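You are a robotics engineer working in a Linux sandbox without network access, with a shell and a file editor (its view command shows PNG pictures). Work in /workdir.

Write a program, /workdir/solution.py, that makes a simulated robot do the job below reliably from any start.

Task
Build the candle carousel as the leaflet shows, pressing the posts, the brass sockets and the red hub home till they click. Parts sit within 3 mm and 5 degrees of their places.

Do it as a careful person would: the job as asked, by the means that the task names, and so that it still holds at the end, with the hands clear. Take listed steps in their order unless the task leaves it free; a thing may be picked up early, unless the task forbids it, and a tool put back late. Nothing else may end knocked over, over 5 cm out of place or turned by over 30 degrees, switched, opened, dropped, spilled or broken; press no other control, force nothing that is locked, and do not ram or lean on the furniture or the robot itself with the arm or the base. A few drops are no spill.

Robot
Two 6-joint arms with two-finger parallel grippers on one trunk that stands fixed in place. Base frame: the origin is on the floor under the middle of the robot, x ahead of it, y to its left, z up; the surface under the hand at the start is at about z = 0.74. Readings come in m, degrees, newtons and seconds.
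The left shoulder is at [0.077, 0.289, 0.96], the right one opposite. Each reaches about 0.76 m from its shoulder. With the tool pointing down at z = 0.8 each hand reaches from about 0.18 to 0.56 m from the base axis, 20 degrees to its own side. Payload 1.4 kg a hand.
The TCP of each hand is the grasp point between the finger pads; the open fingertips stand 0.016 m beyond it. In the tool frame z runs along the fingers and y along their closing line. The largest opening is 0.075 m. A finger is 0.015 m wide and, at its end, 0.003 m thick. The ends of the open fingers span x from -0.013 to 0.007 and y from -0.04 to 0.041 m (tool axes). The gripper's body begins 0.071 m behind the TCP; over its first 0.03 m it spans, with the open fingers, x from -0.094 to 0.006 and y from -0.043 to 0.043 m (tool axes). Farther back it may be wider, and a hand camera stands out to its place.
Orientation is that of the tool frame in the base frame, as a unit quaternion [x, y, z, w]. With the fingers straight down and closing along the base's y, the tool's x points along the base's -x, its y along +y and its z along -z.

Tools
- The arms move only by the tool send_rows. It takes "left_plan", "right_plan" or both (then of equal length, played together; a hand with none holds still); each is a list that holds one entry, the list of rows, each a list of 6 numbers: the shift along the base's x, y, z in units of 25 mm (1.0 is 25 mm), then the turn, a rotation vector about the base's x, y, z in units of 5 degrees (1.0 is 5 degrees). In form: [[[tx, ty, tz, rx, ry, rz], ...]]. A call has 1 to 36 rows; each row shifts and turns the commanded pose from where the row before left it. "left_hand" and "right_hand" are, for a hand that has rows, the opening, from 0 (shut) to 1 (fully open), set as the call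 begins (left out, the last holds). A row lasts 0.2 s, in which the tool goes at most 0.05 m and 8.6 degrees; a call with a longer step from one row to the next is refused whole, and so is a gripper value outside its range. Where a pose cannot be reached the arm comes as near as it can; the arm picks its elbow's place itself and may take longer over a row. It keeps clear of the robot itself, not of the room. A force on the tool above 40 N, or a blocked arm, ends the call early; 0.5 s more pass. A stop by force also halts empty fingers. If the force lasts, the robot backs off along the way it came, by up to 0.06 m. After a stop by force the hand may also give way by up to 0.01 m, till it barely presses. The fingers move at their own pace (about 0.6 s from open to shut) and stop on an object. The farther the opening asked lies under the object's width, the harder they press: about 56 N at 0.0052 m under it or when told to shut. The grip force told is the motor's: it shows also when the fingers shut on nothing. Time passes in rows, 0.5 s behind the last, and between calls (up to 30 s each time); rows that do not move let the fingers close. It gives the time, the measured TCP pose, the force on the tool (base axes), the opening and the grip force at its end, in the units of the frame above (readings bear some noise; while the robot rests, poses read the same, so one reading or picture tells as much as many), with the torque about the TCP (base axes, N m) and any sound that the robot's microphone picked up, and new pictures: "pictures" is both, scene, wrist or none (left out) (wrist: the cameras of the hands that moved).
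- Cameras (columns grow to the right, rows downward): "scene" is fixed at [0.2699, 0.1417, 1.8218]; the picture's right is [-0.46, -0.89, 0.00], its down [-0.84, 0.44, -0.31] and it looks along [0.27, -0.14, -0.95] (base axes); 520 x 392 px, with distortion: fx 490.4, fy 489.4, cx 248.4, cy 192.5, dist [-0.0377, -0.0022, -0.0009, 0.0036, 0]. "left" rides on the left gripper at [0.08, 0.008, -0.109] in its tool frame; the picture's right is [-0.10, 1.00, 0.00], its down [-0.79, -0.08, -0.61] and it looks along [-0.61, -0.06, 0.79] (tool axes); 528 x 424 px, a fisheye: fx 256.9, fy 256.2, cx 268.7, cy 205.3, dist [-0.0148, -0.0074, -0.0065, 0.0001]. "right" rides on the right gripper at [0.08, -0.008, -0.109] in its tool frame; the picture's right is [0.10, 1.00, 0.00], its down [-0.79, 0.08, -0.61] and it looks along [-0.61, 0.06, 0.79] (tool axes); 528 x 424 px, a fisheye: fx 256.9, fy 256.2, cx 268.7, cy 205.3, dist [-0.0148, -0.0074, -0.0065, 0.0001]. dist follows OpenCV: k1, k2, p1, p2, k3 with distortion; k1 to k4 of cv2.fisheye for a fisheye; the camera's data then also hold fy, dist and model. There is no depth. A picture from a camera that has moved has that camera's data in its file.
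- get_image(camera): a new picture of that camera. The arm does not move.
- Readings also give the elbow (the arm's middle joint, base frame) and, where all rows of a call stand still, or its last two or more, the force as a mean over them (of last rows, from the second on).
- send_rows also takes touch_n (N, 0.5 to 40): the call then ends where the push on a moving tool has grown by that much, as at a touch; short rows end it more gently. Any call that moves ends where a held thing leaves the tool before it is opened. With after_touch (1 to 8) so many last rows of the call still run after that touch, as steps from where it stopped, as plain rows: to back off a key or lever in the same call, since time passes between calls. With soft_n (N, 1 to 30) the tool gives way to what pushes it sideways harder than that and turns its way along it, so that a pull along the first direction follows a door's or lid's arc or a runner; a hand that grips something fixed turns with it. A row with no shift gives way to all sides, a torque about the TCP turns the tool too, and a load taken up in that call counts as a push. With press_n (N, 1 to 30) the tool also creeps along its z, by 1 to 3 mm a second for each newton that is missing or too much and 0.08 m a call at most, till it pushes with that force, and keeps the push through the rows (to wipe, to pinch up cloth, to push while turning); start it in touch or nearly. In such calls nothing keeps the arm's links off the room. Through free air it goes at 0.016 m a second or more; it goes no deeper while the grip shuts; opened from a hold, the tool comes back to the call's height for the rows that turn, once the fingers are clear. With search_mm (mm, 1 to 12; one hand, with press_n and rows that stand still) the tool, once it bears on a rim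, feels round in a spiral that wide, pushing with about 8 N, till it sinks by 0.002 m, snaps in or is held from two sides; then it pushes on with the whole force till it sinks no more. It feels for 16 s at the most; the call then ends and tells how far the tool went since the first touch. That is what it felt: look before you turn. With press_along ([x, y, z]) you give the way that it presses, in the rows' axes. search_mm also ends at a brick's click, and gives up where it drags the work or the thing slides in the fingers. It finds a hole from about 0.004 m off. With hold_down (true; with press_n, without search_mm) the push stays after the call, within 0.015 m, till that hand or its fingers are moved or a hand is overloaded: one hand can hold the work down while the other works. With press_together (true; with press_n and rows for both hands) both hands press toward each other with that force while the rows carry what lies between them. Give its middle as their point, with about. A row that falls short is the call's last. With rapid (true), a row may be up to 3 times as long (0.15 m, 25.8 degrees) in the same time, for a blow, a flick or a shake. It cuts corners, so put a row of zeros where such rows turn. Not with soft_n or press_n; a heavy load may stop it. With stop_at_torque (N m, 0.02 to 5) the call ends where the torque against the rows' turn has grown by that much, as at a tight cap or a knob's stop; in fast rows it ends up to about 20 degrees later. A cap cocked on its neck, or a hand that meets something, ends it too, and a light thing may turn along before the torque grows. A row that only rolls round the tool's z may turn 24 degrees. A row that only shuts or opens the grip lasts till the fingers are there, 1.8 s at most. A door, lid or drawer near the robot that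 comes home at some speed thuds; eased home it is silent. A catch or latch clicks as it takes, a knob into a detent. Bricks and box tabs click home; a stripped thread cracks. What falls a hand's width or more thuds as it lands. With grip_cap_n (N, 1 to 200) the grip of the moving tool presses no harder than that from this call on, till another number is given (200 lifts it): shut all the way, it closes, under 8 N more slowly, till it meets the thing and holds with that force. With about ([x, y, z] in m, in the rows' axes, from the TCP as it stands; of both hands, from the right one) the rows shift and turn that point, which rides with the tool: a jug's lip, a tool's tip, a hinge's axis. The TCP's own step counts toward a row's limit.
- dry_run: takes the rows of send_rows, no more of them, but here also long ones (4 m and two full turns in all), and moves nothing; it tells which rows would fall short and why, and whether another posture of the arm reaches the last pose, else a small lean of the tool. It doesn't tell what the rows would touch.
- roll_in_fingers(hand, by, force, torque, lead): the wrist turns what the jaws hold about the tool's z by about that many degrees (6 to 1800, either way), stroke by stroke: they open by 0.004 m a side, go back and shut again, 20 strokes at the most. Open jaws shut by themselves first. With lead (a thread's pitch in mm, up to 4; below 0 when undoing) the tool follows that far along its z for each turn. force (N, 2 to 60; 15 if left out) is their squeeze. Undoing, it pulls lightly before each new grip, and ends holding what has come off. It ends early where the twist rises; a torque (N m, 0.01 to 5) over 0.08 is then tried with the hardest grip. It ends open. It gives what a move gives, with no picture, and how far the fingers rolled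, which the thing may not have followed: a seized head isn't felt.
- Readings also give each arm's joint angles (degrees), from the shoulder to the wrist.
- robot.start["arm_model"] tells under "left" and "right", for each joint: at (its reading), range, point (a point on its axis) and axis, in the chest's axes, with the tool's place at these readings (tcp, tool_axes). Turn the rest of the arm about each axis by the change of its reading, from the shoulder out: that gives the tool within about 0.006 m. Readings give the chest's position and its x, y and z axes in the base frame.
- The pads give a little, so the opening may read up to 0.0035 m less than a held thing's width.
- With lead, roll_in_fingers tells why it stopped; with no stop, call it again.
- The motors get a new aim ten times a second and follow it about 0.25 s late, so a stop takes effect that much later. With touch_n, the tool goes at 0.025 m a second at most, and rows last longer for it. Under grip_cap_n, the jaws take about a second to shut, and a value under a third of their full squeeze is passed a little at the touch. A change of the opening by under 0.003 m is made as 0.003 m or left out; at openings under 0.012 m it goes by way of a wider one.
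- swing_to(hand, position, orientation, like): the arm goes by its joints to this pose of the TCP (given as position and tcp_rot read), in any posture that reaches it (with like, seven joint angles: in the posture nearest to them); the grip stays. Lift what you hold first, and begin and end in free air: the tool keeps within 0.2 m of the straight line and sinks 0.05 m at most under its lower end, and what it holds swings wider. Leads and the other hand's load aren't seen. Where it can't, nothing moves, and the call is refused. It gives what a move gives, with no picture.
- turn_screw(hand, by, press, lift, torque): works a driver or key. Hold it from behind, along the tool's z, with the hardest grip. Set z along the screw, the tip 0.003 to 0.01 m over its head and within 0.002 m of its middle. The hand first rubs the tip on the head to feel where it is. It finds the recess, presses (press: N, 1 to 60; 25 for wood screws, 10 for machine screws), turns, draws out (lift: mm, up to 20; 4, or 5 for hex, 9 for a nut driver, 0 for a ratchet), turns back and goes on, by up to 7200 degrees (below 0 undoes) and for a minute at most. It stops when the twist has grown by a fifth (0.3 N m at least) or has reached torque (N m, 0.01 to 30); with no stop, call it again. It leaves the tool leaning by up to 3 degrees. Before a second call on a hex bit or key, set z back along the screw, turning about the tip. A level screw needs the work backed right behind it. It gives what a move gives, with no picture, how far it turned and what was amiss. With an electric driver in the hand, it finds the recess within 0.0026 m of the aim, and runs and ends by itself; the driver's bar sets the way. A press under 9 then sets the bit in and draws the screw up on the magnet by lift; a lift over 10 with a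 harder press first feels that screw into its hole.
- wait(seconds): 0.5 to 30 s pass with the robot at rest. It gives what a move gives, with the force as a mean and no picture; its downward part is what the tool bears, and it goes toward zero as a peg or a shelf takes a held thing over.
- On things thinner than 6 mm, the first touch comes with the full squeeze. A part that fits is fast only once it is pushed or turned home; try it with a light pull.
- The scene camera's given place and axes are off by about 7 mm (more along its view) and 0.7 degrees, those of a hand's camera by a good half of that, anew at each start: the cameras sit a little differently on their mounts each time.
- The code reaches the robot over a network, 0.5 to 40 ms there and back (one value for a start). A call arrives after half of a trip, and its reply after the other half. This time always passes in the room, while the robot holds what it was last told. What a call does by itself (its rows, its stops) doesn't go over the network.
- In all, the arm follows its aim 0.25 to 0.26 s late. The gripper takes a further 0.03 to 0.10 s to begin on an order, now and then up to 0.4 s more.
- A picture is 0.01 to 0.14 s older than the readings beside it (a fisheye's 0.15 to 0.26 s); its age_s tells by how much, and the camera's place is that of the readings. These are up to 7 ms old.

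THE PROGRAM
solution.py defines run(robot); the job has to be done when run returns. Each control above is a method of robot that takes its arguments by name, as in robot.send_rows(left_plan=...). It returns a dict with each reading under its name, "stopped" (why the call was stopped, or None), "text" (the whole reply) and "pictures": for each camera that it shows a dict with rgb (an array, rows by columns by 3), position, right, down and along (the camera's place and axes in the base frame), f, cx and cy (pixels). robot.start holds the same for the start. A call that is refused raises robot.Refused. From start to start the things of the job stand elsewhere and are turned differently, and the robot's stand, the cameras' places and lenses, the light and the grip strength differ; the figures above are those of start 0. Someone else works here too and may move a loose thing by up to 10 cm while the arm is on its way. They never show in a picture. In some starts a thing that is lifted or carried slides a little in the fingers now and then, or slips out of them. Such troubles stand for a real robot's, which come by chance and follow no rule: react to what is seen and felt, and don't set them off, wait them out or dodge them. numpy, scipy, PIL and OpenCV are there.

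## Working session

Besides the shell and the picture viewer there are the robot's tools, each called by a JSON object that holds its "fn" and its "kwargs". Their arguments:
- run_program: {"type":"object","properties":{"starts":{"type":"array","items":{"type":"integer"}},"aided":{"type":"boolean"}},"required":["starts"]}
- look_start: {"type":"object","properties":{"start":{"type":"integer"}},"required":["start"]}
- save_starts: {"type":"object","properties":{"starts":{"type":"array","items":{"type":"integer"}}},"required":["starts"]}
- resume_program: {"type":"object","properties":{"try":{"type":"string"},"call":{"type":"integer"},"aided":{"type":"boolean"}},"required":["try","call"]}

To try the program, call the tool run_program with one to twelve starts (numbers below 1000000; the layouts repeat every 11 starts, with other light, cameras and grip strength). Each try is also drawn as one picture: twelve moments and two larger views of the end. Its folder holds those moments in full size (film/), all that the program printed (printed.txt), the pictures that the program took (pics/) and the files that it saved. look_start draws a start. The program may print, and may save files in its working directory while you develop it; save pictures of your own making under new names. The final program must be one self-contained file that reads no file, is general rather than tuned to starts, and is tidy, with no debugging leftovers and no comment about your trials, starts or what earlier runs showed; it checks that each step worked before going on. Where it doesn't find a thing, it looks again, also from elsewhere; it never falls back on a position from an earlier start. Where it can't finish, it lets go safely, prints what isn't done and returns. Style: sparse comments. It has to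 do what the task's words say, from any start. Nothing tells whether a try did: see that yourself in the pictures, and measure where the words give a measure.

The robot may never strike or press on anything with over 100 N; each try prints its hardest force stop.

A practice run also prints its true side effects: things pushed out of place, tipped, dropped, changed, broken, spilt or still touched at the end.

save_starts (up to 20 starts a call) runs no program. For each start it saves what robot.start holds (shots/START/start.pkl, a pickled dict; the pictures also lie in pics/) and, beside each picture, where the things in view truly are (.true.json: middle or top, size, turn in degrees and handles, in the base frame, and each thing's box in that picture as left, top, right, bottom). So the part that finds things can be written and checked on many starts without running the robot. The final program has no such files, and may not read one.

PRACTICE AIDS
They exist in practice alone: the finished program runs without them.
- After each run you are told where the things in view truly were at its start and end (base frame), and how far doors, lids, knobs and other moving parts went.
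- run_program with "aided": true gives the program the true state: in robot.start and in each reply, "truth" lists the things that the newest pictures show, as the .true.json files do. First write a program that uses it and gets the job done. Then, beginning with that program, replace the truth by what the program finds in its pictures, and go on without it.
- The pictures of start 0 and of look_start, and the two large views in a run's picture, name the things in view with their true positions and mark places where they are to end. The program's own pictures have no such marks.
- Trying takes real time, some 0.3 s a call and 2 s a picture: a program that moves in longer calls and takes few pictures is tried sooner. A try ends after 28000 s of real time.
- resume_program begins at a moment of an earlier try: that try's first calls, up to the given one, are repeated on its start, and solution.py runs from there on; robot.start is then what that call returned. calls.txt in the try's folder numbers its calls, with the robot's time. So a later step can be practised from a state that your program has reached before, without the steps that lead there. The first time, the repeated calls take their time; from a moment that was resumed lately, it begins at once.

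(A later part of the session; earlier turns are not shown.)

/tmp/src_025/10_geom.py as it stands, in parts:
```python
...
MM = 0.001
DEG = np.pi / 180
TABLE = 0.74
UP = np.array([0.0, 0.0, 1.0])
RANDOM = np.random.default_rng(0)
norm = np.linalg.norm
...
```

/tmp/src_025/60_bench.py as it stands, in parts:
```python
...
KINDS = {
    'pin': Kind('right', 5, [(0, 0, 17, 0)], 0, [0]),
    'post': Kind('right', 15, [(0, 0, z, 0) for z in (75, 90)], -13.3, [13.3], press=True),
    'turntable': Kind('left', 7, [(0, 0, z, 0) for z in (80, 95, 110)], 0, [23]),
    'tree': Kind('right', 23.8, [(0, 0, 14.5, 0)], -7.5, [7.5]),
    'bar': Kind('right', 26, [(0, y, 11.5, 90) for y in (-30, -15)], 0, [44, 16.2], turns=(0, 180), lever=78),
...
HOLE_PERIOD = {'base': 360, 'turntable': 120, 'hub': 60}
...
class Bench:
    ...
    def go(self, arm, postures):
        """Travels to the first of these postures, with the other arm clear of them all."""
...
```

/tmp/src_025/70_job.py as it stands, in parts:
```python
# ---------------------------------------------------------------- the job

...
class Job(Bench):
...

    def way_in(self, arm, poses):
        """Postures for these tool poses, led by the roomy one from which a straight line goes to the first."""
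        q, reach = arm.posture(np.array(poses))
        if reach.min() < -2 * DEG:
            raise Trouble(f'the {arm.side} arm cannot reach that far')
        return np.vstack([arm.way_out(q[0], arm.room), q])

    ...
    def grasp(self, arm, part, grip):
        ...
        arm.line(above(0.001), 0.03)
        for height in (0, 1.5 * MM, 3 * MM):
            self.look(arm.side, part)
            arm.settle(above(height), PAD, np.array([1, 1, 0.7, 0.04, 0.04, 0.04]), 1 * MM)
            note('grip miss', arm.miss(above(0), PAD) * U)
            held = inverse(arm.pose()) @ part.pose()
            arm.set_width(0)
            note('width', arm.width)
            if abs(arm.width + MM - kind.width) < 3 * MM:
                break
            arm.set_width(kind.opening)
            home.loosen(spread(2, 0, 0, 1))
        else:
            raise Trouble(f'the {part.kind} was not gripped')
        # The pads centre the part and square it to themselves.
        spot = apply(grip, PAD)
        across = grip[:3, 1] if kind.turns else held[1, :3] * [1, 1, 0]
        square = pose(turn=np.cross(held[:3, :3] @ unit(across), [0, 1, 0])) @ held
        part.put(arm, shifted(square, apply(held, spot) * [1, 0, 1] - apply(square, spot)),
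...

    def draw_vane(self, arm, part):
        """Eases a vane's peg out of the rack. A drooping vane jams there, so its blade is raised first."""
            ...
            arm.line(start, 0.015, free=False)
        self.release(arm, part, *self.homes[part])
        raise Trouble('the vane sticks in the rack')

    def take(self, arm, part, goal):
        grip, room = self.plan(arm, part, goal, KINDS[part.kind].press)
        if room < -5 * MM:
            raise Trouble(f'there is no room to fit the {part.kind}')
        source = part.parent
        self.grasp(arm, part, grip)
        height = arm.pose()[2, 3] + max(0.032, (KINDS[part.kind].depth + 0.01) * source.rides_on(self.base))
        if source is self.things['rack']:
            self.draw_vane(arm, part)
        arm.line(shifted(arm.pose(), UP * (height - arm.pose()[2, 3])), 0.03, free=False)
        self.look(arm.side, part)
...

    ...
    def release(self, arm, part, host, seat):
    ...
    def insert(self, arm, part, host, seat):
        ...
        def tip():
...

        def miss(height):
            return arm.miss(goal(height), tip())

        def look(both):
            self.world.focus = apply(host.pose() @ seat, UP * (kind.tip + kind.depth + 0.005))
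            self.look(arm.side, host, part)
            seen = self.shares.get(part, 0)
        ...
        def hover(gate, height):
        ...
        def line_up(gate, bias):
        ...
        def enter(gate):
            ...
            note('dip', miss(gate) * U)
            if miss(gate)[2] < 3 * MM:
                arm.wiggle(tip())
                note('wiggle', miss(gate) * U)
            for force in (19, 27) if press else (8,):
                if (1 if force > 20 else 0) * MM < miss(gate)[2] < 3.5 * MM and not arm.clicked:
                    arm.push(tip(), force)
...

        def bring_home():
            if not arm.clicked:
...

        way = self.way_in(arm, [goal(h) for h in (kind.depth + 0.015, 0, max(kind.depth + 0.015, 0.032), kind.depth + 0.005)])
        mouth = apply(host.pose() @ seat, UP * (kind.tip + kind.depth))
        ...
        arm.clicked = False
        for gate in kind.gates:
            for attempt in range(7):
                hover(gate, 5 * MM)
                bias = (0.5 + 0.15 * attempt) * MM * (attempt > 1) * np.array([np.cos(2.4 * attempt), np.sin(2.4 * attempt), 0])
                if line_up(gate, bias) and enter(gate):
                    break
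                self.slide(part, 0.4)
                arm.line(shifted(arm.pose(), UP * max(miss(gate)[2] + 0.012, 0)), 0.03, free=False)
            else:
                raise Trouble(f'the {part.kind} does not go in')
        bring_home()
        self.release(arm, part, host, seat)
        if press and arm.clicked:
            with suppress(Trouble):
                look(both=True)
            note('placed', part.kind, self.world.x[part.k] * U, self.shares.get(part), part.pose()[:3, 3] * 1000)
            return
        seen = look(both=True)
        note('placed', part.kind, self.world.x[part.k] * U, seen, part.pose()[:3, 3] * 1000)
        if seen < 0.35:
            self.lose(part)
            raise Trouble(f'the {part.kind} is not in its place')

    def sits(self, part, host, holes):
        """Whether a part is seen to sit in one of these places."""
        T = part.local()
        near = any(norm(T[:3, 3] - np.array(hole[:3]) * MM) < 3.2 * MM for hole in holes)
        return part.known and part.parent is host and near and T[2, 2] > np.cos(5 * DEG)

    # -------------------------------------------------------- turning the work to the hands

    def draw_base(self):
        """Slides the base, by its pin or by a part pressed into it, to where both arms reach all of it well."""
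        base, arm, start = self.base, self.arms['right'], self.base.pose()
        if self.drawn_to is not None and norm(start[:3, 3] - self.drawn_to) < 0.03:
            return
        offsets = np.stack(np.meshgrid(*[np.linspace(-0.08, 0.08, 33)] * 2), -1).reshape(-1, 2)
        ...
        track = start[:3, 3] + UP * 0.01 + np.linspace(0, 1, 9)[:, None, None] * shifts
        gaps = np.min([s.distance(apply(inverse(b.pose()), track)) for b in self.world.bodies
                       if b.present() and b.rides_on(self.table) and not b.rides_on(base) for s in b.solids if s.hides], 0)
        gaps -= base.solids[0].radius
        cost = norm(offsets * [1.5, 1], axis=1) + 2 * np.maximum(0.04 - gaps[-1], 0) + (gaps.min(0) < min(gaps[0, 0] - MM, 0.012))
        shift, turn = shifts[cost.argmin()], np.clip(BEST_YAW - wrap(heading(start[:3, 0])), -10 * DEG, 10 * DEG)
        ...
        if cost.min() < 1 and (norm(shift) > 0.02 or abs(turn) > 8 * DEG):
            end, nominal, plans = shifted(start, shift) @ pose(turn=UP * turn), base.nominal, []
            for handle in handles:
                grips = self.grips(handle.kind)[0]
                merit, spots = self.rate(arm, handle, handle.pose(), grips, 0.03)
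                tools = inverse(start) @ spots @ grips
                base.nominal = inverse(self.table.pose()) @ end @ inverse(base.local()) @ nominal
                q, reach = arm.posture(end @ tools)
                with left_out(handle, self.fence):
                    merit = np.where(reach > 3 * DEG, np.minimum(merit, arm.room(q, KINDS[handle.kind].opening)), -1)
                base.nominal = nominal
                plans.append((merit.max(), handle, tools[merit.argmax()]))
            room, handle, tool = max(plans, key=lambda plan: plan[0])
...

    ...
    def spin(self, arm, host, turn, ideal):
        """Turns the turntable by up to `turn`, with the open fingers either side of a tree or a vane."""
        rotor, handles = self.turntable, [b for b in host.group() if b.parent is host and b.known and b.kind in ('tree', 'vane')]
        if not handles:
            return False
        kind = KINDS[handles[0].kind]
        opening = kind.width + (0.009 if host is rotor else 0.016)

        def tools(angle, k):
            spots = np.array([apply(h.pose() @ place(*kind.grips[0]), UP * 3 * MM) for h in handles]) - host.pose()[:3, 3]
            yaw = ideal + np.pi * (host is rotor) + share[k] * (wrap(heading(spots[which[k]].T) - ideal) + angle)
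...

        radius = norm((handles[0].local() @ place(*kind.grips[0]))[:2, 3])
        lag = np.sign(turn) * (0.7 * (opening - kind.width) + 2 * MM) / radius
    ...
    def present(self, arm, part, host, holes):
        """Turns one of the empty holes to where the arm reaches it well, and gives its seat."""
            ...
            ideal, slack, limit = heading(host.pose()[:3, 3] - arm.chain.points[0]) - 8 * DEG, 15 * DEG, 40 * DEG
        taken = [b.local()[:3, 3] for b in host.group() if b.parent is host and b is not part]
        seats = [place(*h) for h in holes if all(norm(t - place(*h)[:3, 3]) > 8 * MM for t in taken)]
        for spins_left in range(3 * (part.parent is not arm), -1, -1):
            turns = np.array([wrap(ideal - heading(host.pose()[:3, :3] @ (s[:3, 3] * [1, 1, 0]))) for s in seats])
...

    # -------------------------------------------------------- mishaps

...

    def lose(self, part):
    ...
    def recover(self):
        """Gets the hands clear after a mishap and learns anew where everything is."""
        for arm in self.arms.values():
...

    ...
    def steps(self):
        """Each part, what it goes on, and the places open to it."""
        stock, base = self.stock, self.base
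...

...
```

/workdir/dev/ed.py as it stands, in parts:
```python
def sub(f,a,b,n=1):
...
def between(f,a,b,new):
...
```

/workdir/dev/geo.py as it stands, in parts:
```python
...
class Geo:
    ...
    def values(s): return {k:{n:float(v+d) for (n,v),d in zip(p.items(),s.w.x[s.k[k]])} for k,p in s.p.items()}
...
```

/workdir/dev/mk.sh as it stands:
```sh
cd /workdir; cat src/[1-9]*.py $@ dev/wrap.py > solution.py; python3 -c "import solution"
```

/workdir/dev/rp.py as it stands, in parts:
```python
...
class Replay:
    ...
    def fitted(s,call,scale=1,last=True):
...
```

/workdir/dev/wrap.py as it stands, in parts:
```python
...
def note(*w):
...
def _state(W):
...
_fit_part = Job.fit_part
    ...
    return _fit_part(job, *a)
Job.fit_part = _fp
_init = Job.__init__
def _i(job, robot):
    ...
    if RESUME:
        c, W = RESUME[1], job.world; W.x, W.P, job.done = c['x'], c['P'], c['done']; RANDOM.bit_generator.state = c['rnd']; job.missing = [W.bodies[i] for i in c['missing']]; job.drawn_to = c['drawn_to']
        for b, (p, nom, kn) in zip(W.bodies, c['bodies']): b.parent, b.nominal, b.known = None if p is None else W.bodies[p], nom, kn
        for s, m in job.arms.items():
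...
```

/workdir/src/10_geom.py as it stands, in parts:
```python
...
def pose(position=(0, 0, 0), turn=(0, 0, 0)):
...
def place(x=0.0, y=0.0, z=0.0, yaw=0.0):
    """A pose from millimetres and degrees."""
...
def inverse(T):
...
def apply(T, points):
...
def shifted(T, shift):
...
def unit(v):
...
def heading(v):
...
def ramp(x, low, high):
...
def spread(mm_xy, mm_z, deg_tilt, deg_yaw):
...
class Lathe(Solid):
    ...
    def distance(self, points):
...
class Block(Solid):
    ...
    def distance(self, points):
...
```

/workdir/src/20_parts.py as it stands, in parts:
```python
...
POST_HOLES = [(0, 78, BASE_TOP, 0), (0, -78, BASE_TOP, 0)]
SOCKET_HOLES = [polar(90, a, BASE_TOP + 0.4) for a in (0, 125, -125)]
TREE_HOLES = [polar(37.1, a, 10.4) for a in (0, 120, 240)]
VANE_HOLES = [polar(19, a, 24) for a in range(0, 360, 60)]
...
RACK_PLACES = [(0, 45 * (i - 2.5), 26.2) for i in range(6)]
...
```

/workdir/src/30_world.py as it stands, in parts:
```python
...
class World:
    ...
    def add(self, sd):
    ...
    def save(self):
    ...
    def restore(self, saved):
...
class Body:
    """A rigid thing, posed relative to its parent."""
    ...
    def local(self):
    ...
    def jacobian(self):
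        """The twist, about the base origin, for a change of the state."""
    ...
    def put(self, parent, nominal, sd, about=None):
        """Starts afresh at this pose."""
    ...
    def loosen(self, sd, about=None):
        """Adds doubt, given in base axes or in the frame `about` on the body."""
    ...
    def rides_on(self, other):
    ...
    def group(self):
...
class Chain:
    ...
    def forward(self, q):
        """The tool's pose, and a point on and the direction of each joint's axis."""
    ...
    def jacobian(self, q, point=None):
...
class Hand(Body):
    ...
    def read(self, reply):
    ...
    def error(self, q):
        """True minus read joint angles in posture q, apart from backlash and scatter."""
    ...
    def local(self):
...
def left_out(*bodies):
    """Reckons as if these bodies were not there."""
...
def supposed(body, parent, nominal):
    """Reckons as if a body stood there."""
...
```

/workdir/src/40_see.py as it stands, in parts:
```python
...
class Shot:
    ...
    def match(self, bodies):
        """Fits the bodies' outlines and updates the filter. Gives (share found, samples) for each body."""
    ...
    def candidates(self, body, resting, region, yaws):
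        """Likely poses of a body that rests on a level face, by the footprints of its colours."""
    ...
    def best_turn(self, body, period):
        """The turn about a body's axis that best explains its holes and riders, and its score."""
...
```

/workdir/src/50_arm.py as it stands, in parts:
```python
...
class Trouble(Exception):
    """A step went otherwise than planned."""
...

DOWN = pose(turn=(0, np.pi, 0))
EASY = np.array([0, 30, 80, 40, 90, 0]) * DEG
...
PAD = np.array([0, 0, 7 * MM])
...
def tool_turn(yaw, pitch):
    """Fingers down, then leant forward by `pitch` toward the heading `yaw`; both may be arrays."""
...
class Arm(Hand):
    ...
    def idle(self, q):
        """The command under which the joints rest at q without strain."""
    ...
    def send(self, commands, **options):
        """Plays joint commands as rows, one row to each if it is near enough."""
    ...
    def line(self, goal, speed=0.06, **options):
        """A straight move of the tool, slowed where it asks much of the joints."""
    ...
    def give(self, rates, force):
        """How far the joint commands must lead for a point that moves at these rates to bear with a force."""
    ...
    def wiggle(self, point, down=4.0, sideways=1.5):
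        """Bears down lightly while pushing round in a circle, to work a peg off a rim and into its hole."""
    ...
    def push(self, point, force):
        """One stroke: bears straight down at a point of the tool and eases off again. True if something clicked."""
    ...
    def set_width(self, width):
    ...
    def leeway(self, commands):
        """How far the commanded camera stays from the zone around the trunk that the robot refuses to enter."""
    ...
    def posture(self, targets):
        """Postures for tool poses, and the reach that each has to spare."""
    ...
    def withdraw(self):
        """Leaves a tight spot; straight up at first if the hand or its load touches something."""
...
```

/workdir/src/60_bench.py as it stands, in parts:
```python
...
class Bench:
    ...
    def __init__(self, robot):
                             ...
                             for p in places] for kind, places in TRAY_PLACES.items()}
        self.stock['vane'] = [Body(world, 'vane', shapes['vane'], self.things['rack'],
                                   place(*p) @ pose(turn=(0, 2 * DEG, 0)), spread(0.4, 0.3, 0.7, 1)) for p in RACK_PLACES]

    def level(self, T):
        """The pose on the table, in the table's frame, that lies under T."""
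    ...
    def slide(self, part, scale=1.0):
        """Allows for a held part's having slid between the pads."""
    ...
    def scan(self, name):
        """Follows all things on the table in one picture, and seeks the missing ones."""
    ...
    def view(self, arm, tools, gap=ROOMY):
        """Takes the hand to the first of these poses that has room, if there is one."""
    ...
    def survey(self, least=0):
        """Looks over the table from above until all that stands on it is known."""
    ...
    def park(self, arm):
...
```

```bash
cd /workdir/dev && export OMP_NUM_THREADS=1; cat > /tmp/e5.py <<'EOF'
from ed import *
between('j','# ---------------------------------------------------------------- the job','    def way_in(self','''# ---------------------------------------------------------------- taking and fitting

BEST_PLACE, BEST_YAW = np.array([0.46, -0.01]), 3 * DEG
SPIN_AT = {'tree': np.array([0, 0, 17.5]) * MM, 'vane': np.array([14, 0, 15]) * MM}


def grips_for(kind, pitches=range(24, 62, 4), rolls=(0,), backs=(0,)):
    """Tool poses in a part's frame: as the fingers come, once they have squared the part, and how each is liked."""
    best, options = 28 if kind.press else 38, []
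    for (i, at), pitch, roll, back in product(enumerate(kind.grips), pitches, rolls if kind.turns else (0,), backs):
        tool, square = tool_turn(0.0, pitch * DEG) @ pose(-PAD - UP * (kind.back + back * MM)), 90 * round(roll / 90)
        dislike = 0.06 * min(abs(pitch - best), 40) + 0.5 * i + 0.2 * back + 0.04 * abs(roll - square)
        options.append((*(place(*at) @ pose(turn=(r * DEG, 0, 0)) @ tool for r in (roll, square)), -dislike * MM))
    return [np.array(column) for column in zip(*options)]


def lying_grips(kind):
    return grips_for(kind, [*range(-52, -23, 4), *range(24, 74, 4)], (0, -15, 15, -30, 30), (0, 2.5, 5))


class Fitter(Bench):
    """The handling of one part."""

    def __init__(self, robot):
        super().__init__(robot)
        self.pressed, self.drawn_to = set(), None

    # -------------------------------------------------------- planning

    def rate(self, arm, part, at, grips, rise, press=False, span=60):
        """For each grip, the best of the part's equal turns at a pose: its merit and the part's pose."""
        kind = KINDS[part.kind]
        bearing = heading(at[:3, 3] - arm.chain.points[0]) - heading(at[:3, 0])
        turns = np.array(kind.turns or np.arange(-span, span + 1, 10))
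        spots = at @ pose(turn=np.outer(turns * DEG + (0 if kind.turns else bearing), UP))
        tools = (spots[None] @ grips[:, None]).reshape(-1, 4, 4)
        merit, k = np.full(len(tools), -1.0), np.flatnonzero(tools[:, 2, 2] < -0.2)
        if len(k):
            (q, reach), (high, high_reach) = arm.posture(tools[k]), arm.posture(shifted(tools[k], UP * rise))
            commands = q - arm.error(q)
            reach = np.min([reach, high_reach, (arm.leeway(commands) / (2 * MM) + 1) * DEG], 0)
            ease = -0.003 * np.abs(q[:, 4] - np.pi / 2) - 0.008 * ramp(high[:, 2], 60 * DEG, 20 * DEG)
            if press:
                # The command of a hard push lies far beyond the tool.
                reach = np.minimum(reach, 72 * DEG - q[:, 3])
                ease -= 0.4 * np.maximum(0.012 - arm.leeway(commands + arm.give(arm.chain.jacobian(q), -28 * UP)), 0)
            ease -= 0.005 * ramp(reach, 12 * DEG, 3 * DEG)
            k, q, high, ease = (a[reach > 3 * DEG] for a in (k, q, high, ease))
        if len(k):
            with left_out(part, self.fence):
                gaps = [arm.room(q + (high - q) * t, kind.opening, cap=0.016) for t in (0, 0.5, 1)]
            merit[k] = ease + np.min(gaps, 0) + 0.3 * np.mean(gaps, 0)
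        merit = merit.reshape(len(grips), -1)
        points = apply(inverse(grips), np.vstack([s.balls[:, :3] for s in part.solids]))
        own = np.min([s.distance(points).min(1) for s in arm.solids], 0)
        return np.minimum(merit.max(1), own + 0.005), spots[merit.argmax(1)]

    def plan(self, arm, part, goal, press=False):
        """The grip, in the part's frame, that leaves most room both where the part is and at its goal; and that room."""
        kind, lying = KINDS[part.kind], part.pose()[2, 2] < 0.97
        (grips, held, liking), span = (lying_grips(kind), 180) if lying else (grips_for(kind), 60)
        taking, spots = self.rate(arm, part, part.pose(), grips, 0.03, span=span)
        fitting, k = np.full(len(grips), -1.0), taking >= min(taking.max(), -5 * MM)
        fitting[k] = self.rate(arm, part, goal, held[k], kind.depth + 0.015, press, span)[0]
        taking = np.minimum(taking, 4 * MM if lying else 1)
        i = (np.minimum(taking, fitting) + 0.2 * (taking + fitting) + liking).argmax()
        note('plan', part.kind, i, taking[i] * 1000, fitting[i] * 1000)
        return inverse(part.pose()) @ spots[i] @ grips[i], min(taking[i], fitting[i])

    def aim(self, arm, part, host, seat):
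        """The seat, turned to suit the grip that the hand has; None if no turn suits it."""
        kind, grip = KINDS[part.kind], inverse(part.local())
        ahead = place(yaw=0 if kind.turns else -heading(-grip[:3, 0]) / DEG)
        press = kind.press and host.rides_on(self.base)
        for span, least in ((60, 0), (180, -6 * MM)):
            merit, spots = self.rate(arm, part, host.pose() @ seat, (ahead @ grip)[None], kind.depth + 0.015, press, span)
            note('aim', merit * 1000)
            if merit[0] > least:
                return inverse(host.pose()) @ spots[0] @ ahead

''')
sub('j','''            if abs(arm.width + MM - kind.width) < 3 * MM:
                break''','''            if abs(arm.width + MM - kind.width) < (3 * MM if home is not part else 0.5 * kind.width + 2 * MM):
                break''')
between('j','''        spot = apply(grip, PAD)
''','''        square = pose(turn''','''        spot = min((np.array(at[:3]) * MM for at in kind.grips), key=lambda at: norm(at - apply(grip, PAD)))
        across = np.round(0.72 * grip[:3, 1]) if kind.turns else held[1, :3] * [1, 1, 0]
''')
sub('j','''    def draw_vane(self, arm, part):''','''    def draw_vane(self, arm, part, seat):''')
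sub('j','''self.release(arm, part, *self.homes[part])''','''self.release(arm, part, rack, seat)''')
between('j','    def take(self','        height = arm.pose()','''    def take(self, arm, part, grip):
        source, seat = part.parent, part.local()
        self.grasp(arm, part, grip)
''')
sub('j','self.draw_vane(arm, part)\n','self.draw_vane(arm, part, seat)\n')
sub('j','''        def miss(height):
            return arm.miss(goal(height), tip())
''','''        def miss(height):
            return arm.miss(goal(height), tip())

        def firm():
            return apply(inverse(part.local()), PAD)[2] < part.corners()[:, 2].max() + 2.5 * MM
''')
sub('j','''            if miss(gate)[2] < 3 * MM:
                arm.wiggle(tip())''','''            if miss(gate)[2] < 3 * MM and firm():
                arm.wiggle(tip())''')
sub('j','''< miss(gate)[2] < 3.5 * MM and not arm.clicked:''','''< miss(gate)[2] < 3.5 * MM and firm() and not arm.clicked:''')
between('j','        def bring_home():','''        way = self.way_in(arm, [goal(h)''','''        def pass_gate(gate):
            for attempt in range(7):
                hover(gate, 5 * MM)
                bias = (0.5 + 0.15 * attempt) * MM * (attempt > 1) * np.array([np.cos(2.4 * attempt), np.sin(2.4 * attempt), 0])
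                if line_up(gate, bias) and enter(gate):
                    return
                self.slide(part, 0.4)
                arm.line(shifted(arm.pose(), UP * max(miss(gate)[2] + 0.012, 0)), 0.03, free=False)
            raise Trouble(f'the {part.kind} does not go in')

        def bring_home():
            if not arm.clicked:
                arm.line(goal(-1.5 * MM), 0.015, free=False)
            note('down', miss(0) * U)
            for force in (19, 25, 30, 35) if press else ():
                if not arm.clicked:
                    arm.push(tip(), force)
            for _ in range(2):
                if not press and miss(0)[2] < -1 * MM:
                    arm.wiggle(tip())
            note('seated', miss(0) * U, self.world.x[part.k] * U)
            if not arm.clicked and miss(0)[2] < -(2 if press else 3.5) * MM:
                raise Trouble(f'the {part.kind} does not go home')

''')
between('j','''        for gate in kind.gates:
            for attempt''','''    # -------------------------------------------------------- turning the work''','''        try:
            for gate in kind.gates:
                pass_gate(gate)
            # A part that has slid to the fingertips would be squeezed out by a push; it is gripped anew from its hole.
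            if firm() or not press:
                bring_home()
        except Trouble:
            if not (press and arm.clicked):
                raise
        if press and (arm.clicked or firm()):
            self.pressed.add(part)
        self.release(arm, part, host, seat)
        seen = look(both=True)
        note('placed', part.kind, self.world.x[part.k] * U, seen, part.pose()[:3, 3] * 1000)
        if seen < 0.35 and not (press and arm.clicked):
            self.lose(part)

    def sits(self, part, host, holes):
        """Whether a part is seen to sit in one of these places, and was pressed home if it has to be."""
        if not part.known or part.parent is not host:
            return False
        if KINDS[part.kind].press:
            return part in self.pressed
        T = part.local()
        return any(norm(T[:3, 3] - np.array(hole[:3]) * MM) < 3.2 * MM for hole in holes) and T[2, 2] > np.cos(5 * DEG)

    def vacant(self, host, seats, part):
        taken = [b.local()[:3, 3] for b in host.group() if b.parent is host and b is not part]
        return [seat for seat in seats if all(norm((t - seat[:3, 3])[:2]) > 8 * MM or abs(t[2] - seat[2, 3]) > 0.02 for t in taken)]

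    def gaps(self, points, apart_from):
        """How far each point is from all that stands on the table."""
        return np.min([s.distance(apply(inverse(b.pose()), points)) for b in self.world.bodies
                       if b.present() and b.rides_on(self.table) and not b.rides_on(apart_from) for s in b.solids if s.hides], 0)

''')
between('j','''        gaps = np.min([s.distance(apply(inverse(b.pose()), track))''','''        cost = norm(offsets''','''        gaps = self.gaps(track, base) - base.solids[0].radius
''')
sub('j','grips = self.grips(handle.kind)[0]','grips = grips_for(KINDS[handle.kind])[0]')
sub('j','''                base.nominal = inverse(self.table.pose()) @ end @ inverse(base.local()) @ nominal
                q, reach = arm.posture(end @ tools)
                with left_out(handle, self.fence):
                    merit = np.where(reach > 3 * DEG, np.minimum(merit, arm.room(q, KINDS[handle.kind].opening)), -1)
                base.nominal = nominal
''','''                q, reach = arm.posture(end @ tools)
                with supposed(base, self.table, self.level(end)), left_out(handle, self.fence):
                    merit = np.where(reach > 3 * DEG, np.minimum(merit, arm.room(q, KINDS[handle.kind].opening)), -1)
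''')
sub('j','end, nominal, plans = shifted(start, shift) @ pose(turn=UP * turn), base.nominal, []','end, plans = shifted(start, shift) @ pose(turn=UP * turn), []')
sub('j',"b.known and b.kind in ('tree', 'vane')]","b.known and b.kind in SPIN_AT]")
sub('j','''        kind = KINDS[handles[0].kind]
''','''        kind, point = KINDS[handles[0].kind], SPIN_AT[handles[0].kind]
''')
sub('j','apply(h.pose() @ place(*kind.grips[0]), UP * 3 * MM) for h in handles','apply(h.pose(), point) for h in handles')
sub('j','norm((handles[0].local() @ place(*kind.grips[0]))[:2, 3])','norm(apply(handles[0].local(), point)[:2])')
between('j','''        taken = [b.local()[:3, 3] for b in host.group() if b.parent is host and b is not part]
        seats''','''        for spins_left''','''        seats = self.vacant(host, [place(*hole) for hole in holes], part)
''')
between('j','''    # -------------------------------------------------------- mishaps''',None,'\n')
s=open('/workdir/src/70_job.py').read().rstrip('\n')+'\n\n\n'; open('/workdir/src/70_job.py','w').write(s)
sub('b','''        self.stock['vane'] = [Body(world, 'vane', shapes['vane'], self.things['rack'],
                                   place(*p) @ pose(turn=(0, 2 * DEG, 0)), spread(0.4, 0.3, 0.7, 1)) for p in RACK_PLACES]
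''','''        self.stock['vane'] = [Body(world, 'vane', shapes['vane'], self.things['rack'],
                                   place(*p) @ pose(turn=(0, 2 * DEG, 0)), spread(0.4, 0.3, 0.7, 1)) for p in RACK_PLACES]
        self.slots = {kind: (parts[0].parent, [part.nominal for part in parts]) for kind, parts in self.stock.items()}
''')
EOF
PYTHONPATH=. python3 /tmp/e5.py; cat > ../src/80_run.py <<'EOF'
# ---------------------------------------------------------------- the job

def resting(part, down):
    """The pose in which a part lies over the origin with this direction of its own pointing down."""
    down = unit(np.array(down, float))
    T = pose(turn=unit(np.cross(down, -UP) + [0, 1e-6, 0]) * np.arccos(-down[2]))
    corners = apply(T, part.corners())
    return shifted(T, -np.r_[(corners.min(0) + corners.max(0))[:2] / 2, corners[:, 2].min()])


class Job(Fitter):
    """The leaflet's steps, and what to do when one of them goes wrong."""

    def __init__(self, robot):
        super().__init__(robot)
        self.fitted = set()

    def steps(self):
        """Each part, what it goes on, and the places open to it."""
        stock, base = self.stock, self.base
        return [*[(part, base, [hole]) for part, hole in zip(stock['post'], POST_HOLES)],
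                (self.turntable, base, [(0, 0, 26.6)]),
                *[(part, self.turntable, TREE_HOLES) for part in stock['tree']],
                (self.things['bar'], base, [(0, 0, 152.6)]),
                *[(part, base, [hole]) for part, hole in zip(stock['socket'], SOCKET_HOLES)],
                *[(part, socket, [(0, 0, 5.4)]) for part, socket in zip(stock['candle'], stock['socket'])],
                (self.hub, self.turntable, [(0, 0, 153.5)]),
                *[(part, self.hub, VANE_HOLES) for part in stock['vane']]]

    def free_slots(self, part):
        """The empty places for such a part in the tray or the rack, the nearest first."""
        holder, seats = self.slots.get(part.kind, (self.table, []))
        seats = sorted(self.vacant(holder, seats, part), key=lambda s: norm((holder.pose() @ s - part.pose())[:3, 3]))
        return [(holder, seat) for seat in seats]

    def load(self, arm):
        return next((b for b in self.world.bodies if b.parent is arm and b.kind in KINDS), None)

    # -------------------------------------------------------- finding a fallen part

    def guesses(self, part, shots, radius):
        """Poses in which the pictures suggest that a part lies, within some way of where it was last."""
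        region = part.pose()[[0, 0, 1, 1], 3] + radius * np.array([-1, 1, -1, 1])
        found = []
        for down in KINDS[part.kind].rests:
            T = resting(part, down)
            step = np.clip(0.25 / np.abs(apply(T, part.corners())[:, :2]).max(), 4, 15)
            yaws = np.arange(0, 360, step) if abs(T[2, 2]) < 0.99 or KINDS[part.kind].turns else [0]
            found += [guess for shot in shots for guess in shot.candidates(part, T, region, yaws)]
        note('guesses', len(found), [round(float(score), 2) for score, _ in sorted(found, key=lambda guess: -guess[0])[:30:3]])
        return [inverse(self.table.pose()) @ T for _, T in sorted(found, key=lambda guess: -guess[0])[:40]]

    def discover(self, part, seats, radius):
        """Tries these seats and the likely poses on the table against all three cameras, and keeps the best."""
        shots = [self.scan(name) for name in self.cameras]
        saved = self.world.save()
        best, middle = (0, saved), part.corners().mean(0)
        for parent, nominal in seats + [(self.table, T) for T in self.guesses(part, shots, radius)]:
            about = pose(middle) @ inverse(pose((0, 0, 0), Rotation.from_matrix(nominal[:3, :3]).as_rotvec()))
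            doubt = (spread(5, 1.5, 4, 12), about) if parent is self.table else (spread(0.5, 4, 2, 3), np.eye(4))
            part.put(parent, nominal, *doubt)
            shots.sort(key=lambda shot: norm((shot.camera.pose() - part.pose())[:3, 3]))
            for shot in shots:
                shot.match([part])
            if part.kind in HOLE_PERIOD and nominal[2, 2] > 0.99:
                turn = max((shot.best_turn(part, HOLE_PERIOD[part.kind]) for shot in shots), key=lambda t: t[1])[0]
                part.put(parent, part.local() @ place(yaw=turn), spread(1, 1, 1, 4))
            shares, counts = np.transpose([shot.match([part])[0] for shot in shots])
            merit = (shares - (0.6 if parent is self.table else 0.5)) @ counts - 2
            note('guess', parent.kind, part.pose()[:3, 3] * 1000, part.pose()[:3, 2], shares, counts, merit)
            if merit > best[0]:
                part.loosen(spread(1.5, 1, 2, 3), about)
                best = merit, self.world.save()
            self.world.restore(saved)
        self.world.restore(best[1])
        note('discovered', part.known, best[0], part.parent.kind, part.pose()[:3, 3] * 1000, part.pose()[:3, 2])
        return part.known

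    def peer_at(self, point):
        """Brings a hand's camera over a point."""
        for arm in sorted(self.arms.values(), key=lambda a: norm(point - a.chain.points[0])):
            bearing = heading(point - arm.chain.points[0])
            tools = [shifted(tool_turn(bearing + yaw * DEG, pitch * DEG), point * [1, 1, 0] + UP * (TABLE + height))
                     @ pose((0, 0, 0)) for height in np.arange(0.12, 0.3, 0.04) for yaw in (0, 40, -40) for pitch in (0, 15, 30)]
            tools = [shifted(T, -T[:3, 2] * [1, 1, 0] * (T[2, 3] - TABLE) + T[:3, 0] * [1, 1, 0] * 0.03) for T in tools]
            with suppress(NoWay):
                if self.view(arm, tools):
                    return

    def seek(self, part, host, holes):
        """Looks for a lost part: from where the hands are, then all around the place where it was last."""
        seats = self.free_slots(part) + [(host, s) for s in self.vacant(host, [place(*hole) for hole in holes], part)]
        last = part.local()
        for i, offset in enumerate([None, (0, 0), (0.08, 0.1), (0.08, -0.1), (-0.08, -0.1), (-0.08, 0.1), (0, 0.24), (0, -0.24)]):
            if i > 1:
                for arm in self.arms.values():
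                    self.park(arm)
            if offset:
                self.peer_at(part.pose()[:3, 3] + [*offset, 0])
            if self.discover(part, seats, 0.25 + 0.03 * i) and part.parent is self.table:
                self.peer_at(apply(part.pose(), part.corners().mean(0)))
                part.put(self.table, shifted(np.eye(4), apply(part.local(), part.corners().mean(0))), np.zeros(6))
                self.lose(part)
                self.discover(part, [], 0.035)
            if part.known:
                return
            part.nominal = last
        raise Lost(f'the {part.kind} cannot be found')

    # -------------------------------------------------------- laying a part down

    def clear_spot(self, arm, part):
        """A free place on the table that both this arm and the part's own arm reach."""
        points = np.array([(x, y, TABLE) for x in np.arange(0.32, 0.6, 0.02) for y in np.arange(-0.42, 0.43, 0.02)])
        strain = [abs(norm((points - a.chain.points[0])[:, :2], axis=1) - 0.38) for a in (arm, self.arms[KINDS[part.kind].side])]
        wanted = 0.06 + np.ptp(part.corners(), axis=0).max() / 2
        return points[(np.minimum(self.gaps(points + UP * 0.01, part), wanted) - 0.3 * np.max(strain, 0)).argmax()]

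    def rests_at(self, part, spot):
        return np.array([pose(spot, UP * yaw * DEG) @ resting(part, down) for down in KINDS[part.kind].rests for yaw in range(0, 360, 30)])

    def layings(self, arm, part, grip, rests, count):
        """Postures that set a part down in, or else near to, one of these rests; and how far each is off, the least first."""
        off = np.linspace(0, 1, count) ** 2 * 130 * DEG
        T, middle = rests[RANDOM.integers(len(rests), size=count)], part.corners().mean(0)
        if not KINDS[part.kind].turns:
            T = T @ pose(turn=np.outer(RANDOM.uniform(-np.pi, np.pi, count), UP))
        T = T @ pose(middle, unit(RANDOM.standard_normal((count, 3))) * off[:, None]) @ pose(-middle)
        hand = np.vstack([arm.corners(), *[f.corners() + (0, s * (KINDS[part.kind].width / 2 + 4 * MM), 0)
                                           for f, s in zip(arm.fingers, (-1, 1))]])
        lowest, hand_lowest = apply(T, part.corners())[..., 2].min(1), apply(T @ grip, hand)[..., 2].min(1) + MM
        tools = shifted(T @ grip, np.outer(TABLE - np.minimum(lowest, hand_lowest), UP))
        k = (tools[:, 2, 2] < -0.3) & (lowest - hand_lowest < 0.012 + 0.006 * off)
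        if not k.any():
            return np.zeros((0, 6)), off[k]
        q, reach = arm.posture(tools[k])
        free = (reach > 8 * DEG) & (arm.leeway(q) > 0.012)
        return q[free], off[k][free]

    def lay(self, arm, part, rests):
        opening = arm.width + 0.01
        q = self.layings(arm, part, inverse(part.local()), rests, 3000)[0][:200]
        with left_out(part):
            q = q[arm.room(q, opening, floor=0) > 6 * MM] if len(q) else q
        if not len(q):
            raise Trouble(f'there is no room to lay the {part.kind} down')
        goal = arm.chain.forward(q[0])[0]
        self.go(arm, self.way_in(arm, [shifted(goal, UP * 0.035), goal]))
        arm.line(shifted(goal, UP * 0.015))
        arm.line(goal, 0.02, free=False)
        self.lose(part)
        arm.set_width(opening)
        arm.line(shifted(arm.pose(), UP * 0.02 - arm.pose()[:3, 2] * 0.03), 0.04)
        arm.line(shifted(arm.pose(), UP * 0.03))

    def put_down(self, arm, part):
        """Returns a held part to the tray or the rack, or else to the table."""
        for holder, seat in self.free_slots(part):
            seat = self.aim(arm, part, holder, seat)
            if seat is not None:
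                return self.insert(arm, part, holder, seat)
        self.lay(arm, part, self.rests_at(part, self.clear_spot(arm, part))[:12])

    def turn_over(self, part, goals):
        """Picks a fallen part up any way it can be had, and lays it so that it can be gripped for one of these goals."""
        kind = KINDS[part.kind]
        own, grips, held = self.arms[kind.side], *lying_grips(kind)[:2]
        grips = grips[np.max([self.rate(own, part, T, held, kind.depth + 0.015, span=180)[0] for T in goals], 0) > 2 * MM]
        coming, held, liking = grips_for(kind, range(-180, 180, 15), range(-180, 180, 15), (0, 4))
        for arm in (own, own.other) if len(grips) else ():
            merit, spots = self.rate(arm, part, part.pose(), coming, 0.03, span=180)
            k = np.argsort(-np.minimum(merit, 4 * MM) - liking)[:60]
            k = k[merit[k] > max(min(merit.max(), 4 * MM) - 3 * MM, -3 * MM)]
            if len(k):
                rests = self.rests_at(part, self.clear_spot(arm, part))
                rooms = np.array([min(self.rate(own, part, T, grips, 0.03, span=180)[0].max(), 4 * MM) for T in rests])
                rests = rests[rooms >= rooms.max() - MM]
                off = [self.layings(arm, part, grip, rests, 400)[1].min(initial=np.pi) for grip in held[k]]
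                i = k[np.argmin(np.array(off) - 100 * (np.minimum(merit, 4 * MM) + liking)[k])]
                note('turn over', arm.side, merit[i] * 1000, len(rests), rooms.max() * 1000, min(off) / DEG)
                self.take(arm, part, inverse(part.pose()) @ spots[i] @ coming[i])
                return self.lay(arm, part, rests)
        raise Trouble(f'the {part.kind} lies where it cannot be gripped')

    # -------------------------------------------------------- one step

    def fetch(self, arm, part, goal):
        """Takes a part in a grip that suits its goal, or else brings it to where such a grip can be had."""
        press, slots = KINDS[part.kind].press, self.free_slots(part)
        grip, room = self.plan(arm, part, goal, press)
        by_way_of = None
        for holder, seat in slots:
            if room < 2 * MM:
                with supposed(part, holder, seat):
                    onward = self.plan(arm, part, goal, press)[1]
                other_grip, there = self.plan(arm, part, holder.pose() @ seat) if onward > room + 2 * MM else (None, -1)
                if min(onward, there) > room + 2 * MM:
                    grip, room, by_way_of = other_grip, min(onward, there), (holder, seat)
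        if room < -MM and part.parent is self.table:
            return self.turn_over(part, [goal] + [holder.pose() @ seat for holder, seat in slots[:1]])
        if room < -5 * MM:
            raise NoRoom(f'there is no room to fit the {part.kind}')
        self.take(arm, part, grip)
        seat = by_way_of and self.aim(arm, part, *by_way_of)
        if seat is not None:
            self.insert(arm, part, by_way_of[0], seat)

    def fit_part(self, index):
        for turn in range(7):
            part, host, holes = self.steps()[index]
            arm = self.arms[KINDS[part.kind].side]
            if not part.known:
                self.seek(part, host, holes)
            if self.sits(part, host, holes):
                return self.fitted.add(part)
            if part.parent is arm:
                seat = self.aim(arm, part, host, self.present(arm, part, host, holes))
                if seat is not None:
                    self.insert(arm, part, host, seat)
                    continue
            if part.parent in self.arms.values():
                self.put_down(part.parent, part)
                continue
            self.draw_base()
            seat = self.present(arm, part, host, holes)
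            try:
                self.fetch(arm, part, host.pose() @ seat)
            except NoRoom:
                # Another part of the kind goes first, which frees a place to move this one to.
                queue = self.stock.get(part.kind, [part])
                at = queue.index(part)
                if at + 1 == len(queue) or queue[at + 1] in self.fitted:
                    raise
                queue.insert(at + 1 + turn, queue.pop(at))
        raise Trouble(f'the {part.kind} does not get into its place')

    def recover(self):
        """Gets the hands clear after a mishap and learns anew where everything is."""
        for arm in self.arms.values():
            arm.send(arm.idle(arm.q)[None])
            part = self.load(arm)
            if part and arm.width < 0.4 * KINDS[part.kind].width:
                self.lose(part)
            if arm.gripping and not self.load(arm):
                arm.set_width(arm.width + 0.016)
        for name in self.cameras:
            self.scan(name)
        for arm in self.arms.values():
            arm.withdraw()
        self.survey()

    def persist(self, action, *args):
        for attempts_left in range(6, -1, -1):
            try:
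                if attempts_left < 6:
                    self.recover()
                return action(*args)
            except Trouble as trouble:
                note('TROUBLE', trouble)
                if not attempts_left or isinstance(trouble, Lost):
                    raise

    def inspect(self):
        """Looks the carousel over from both sides, and forgets the loose parts that are not seen in their places."""
        seen = {}
        for arm, way in ((self.arms['left'], 1), (self.arms['right'], -1)):
            tools = [shifted(tool_turn(-way * 50 * DEG, 25 * DEG), self.base.pose()[:3, 3] + np.array([-0.8, way, 0]) * away + UP * 0.2)
                     for away in (0.15, 0.18, 0.21)]
            if self.view(arm, tools):
                self.look(arm.side, self.base)
                seen.update({body: max(share, seen.get(body, 0)) for body, share in self.shares.items()})
        for part in [p for p in self.fitted if p.kind in ('tree', 'candle', 'vane') and seen.get(p, 1) < 0.3]:
            self.fitted.remove(part)
            self.lose(part)

    def undone(self):
        return [index for index, (part, _, _) in enumerate(self.steps()) if part not in self.fitted]

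    def build(self):
        if self.missing:
            self.persist(self.park, self.arms['left'])
            self.persist(self.survey, 6)
        for _ in range(2):
            for index in self.undone():
                self.persist(self.fit_part, index)
            self.persist(self.inspect)
            if not self.undone():
                return

    def clear_away(self):
        """Lets go of whatever the hands hold and takes them out of the way."""
        for arm in self.arms.values():
            with suppress(Trouble):
                self.persist(lambda: self.load(arm) and self.put_down(arm, self.load(arm)))
            with suppress(Trouble):
                if arm.gripping:
                    arm.set_width(arm.width + 0.016)
                self.persist(self.park, arm)


def run(robot):
    job = Job(robot)
    try:
        job.build()
    except Trouble as trouble:
        print('Gave up:', trouble)
    job.clear_away()
    undone = [job.steps()[index][0].kind for index in job.undone()]
    print('Not fitted: ' + ', '.join(undone) if undone else 'The carousel is built.')
EOF
cat > /tmp/e6.py <<'EOF'
from ed import *
sub('a','''DOWN = pose(''','''class NoRoom(Trouble):
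    """No grip suits both the place where a part is and its goal."""


class Lost(Trouble):
    """A part was sought everywhere in vain."""


DOWN = pose(''')
s=open('wrap.py').read()
a=s.index('def _fp'); b=s.index('Job.fit_part = _fp')
s=s[:a]+'''def _ids(W, bs): return [W.bodies.index(b) for b in bs]
def _fp(job, index):
    W = job.world; global STEP; STEP = index
    if any(c['done'] == index for c in _CK.values()): return _fit_part(job, index)
    _CK[REC.n] = dict(n=REC.n, missing=_ids(W, job.missing), fitted=_ids(W, job.fitted), pressed=_ids(W, job.pressed), stock={k: _ids(W, v) for k, v in job.stock.items()},
                      drawn_to=job.drawn_to, x=W.x.copy(), P=W.P.copy(), bodies=_state(W), done=index,
                      arms={s: {k: np.copy(getattr(m, k)) if k not in ('width', 'gripping') else getattr(m, k) for k in _ARM} for s, m in job.arms.items()},
                      balance={c: getattr(b, 'balance', None) for c, b in job.cameras.items()}, rnd=RANDOM.bit_generator.state)
    note('STEP', index, job.steps()[index][0].kind, 'cpu %.0f wall %.0f' % (_tm.process_time(), _tm.time() - _T0))
    return _fit_part(job, index)
'''+s[b:]
s=s.replace("W.x, W.P, job.done = c['x'], c['P'], c['done'];","W.x, W.P = c['x'], c['P'];")
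s=s.replace("        for b, (p, nom, kn) in zip(W.bodies, c['bodies'])","""        if 'fitted' in c:
            job.fitted, job.pressed = ({W.bodies[i] for i in c[k]} for k in ('fitted', 'pressed')); job.stock = {k: [W.bodies[i] for i in v] for k, v in c['stock'].items()}
        else:
            job.fitted = {s[0] for s in job.steps()[:c['done']]}; job.pressed = set(job.fitted)
        for b, (p, nom, kn) in zip(W.bodies, c['bodies'])""")
open('wrap.py','w').write(s)
EOF
PYTHONPATH=. python3 /tmp/e6.py; sh mk.sh
```

```text
(no output)
```

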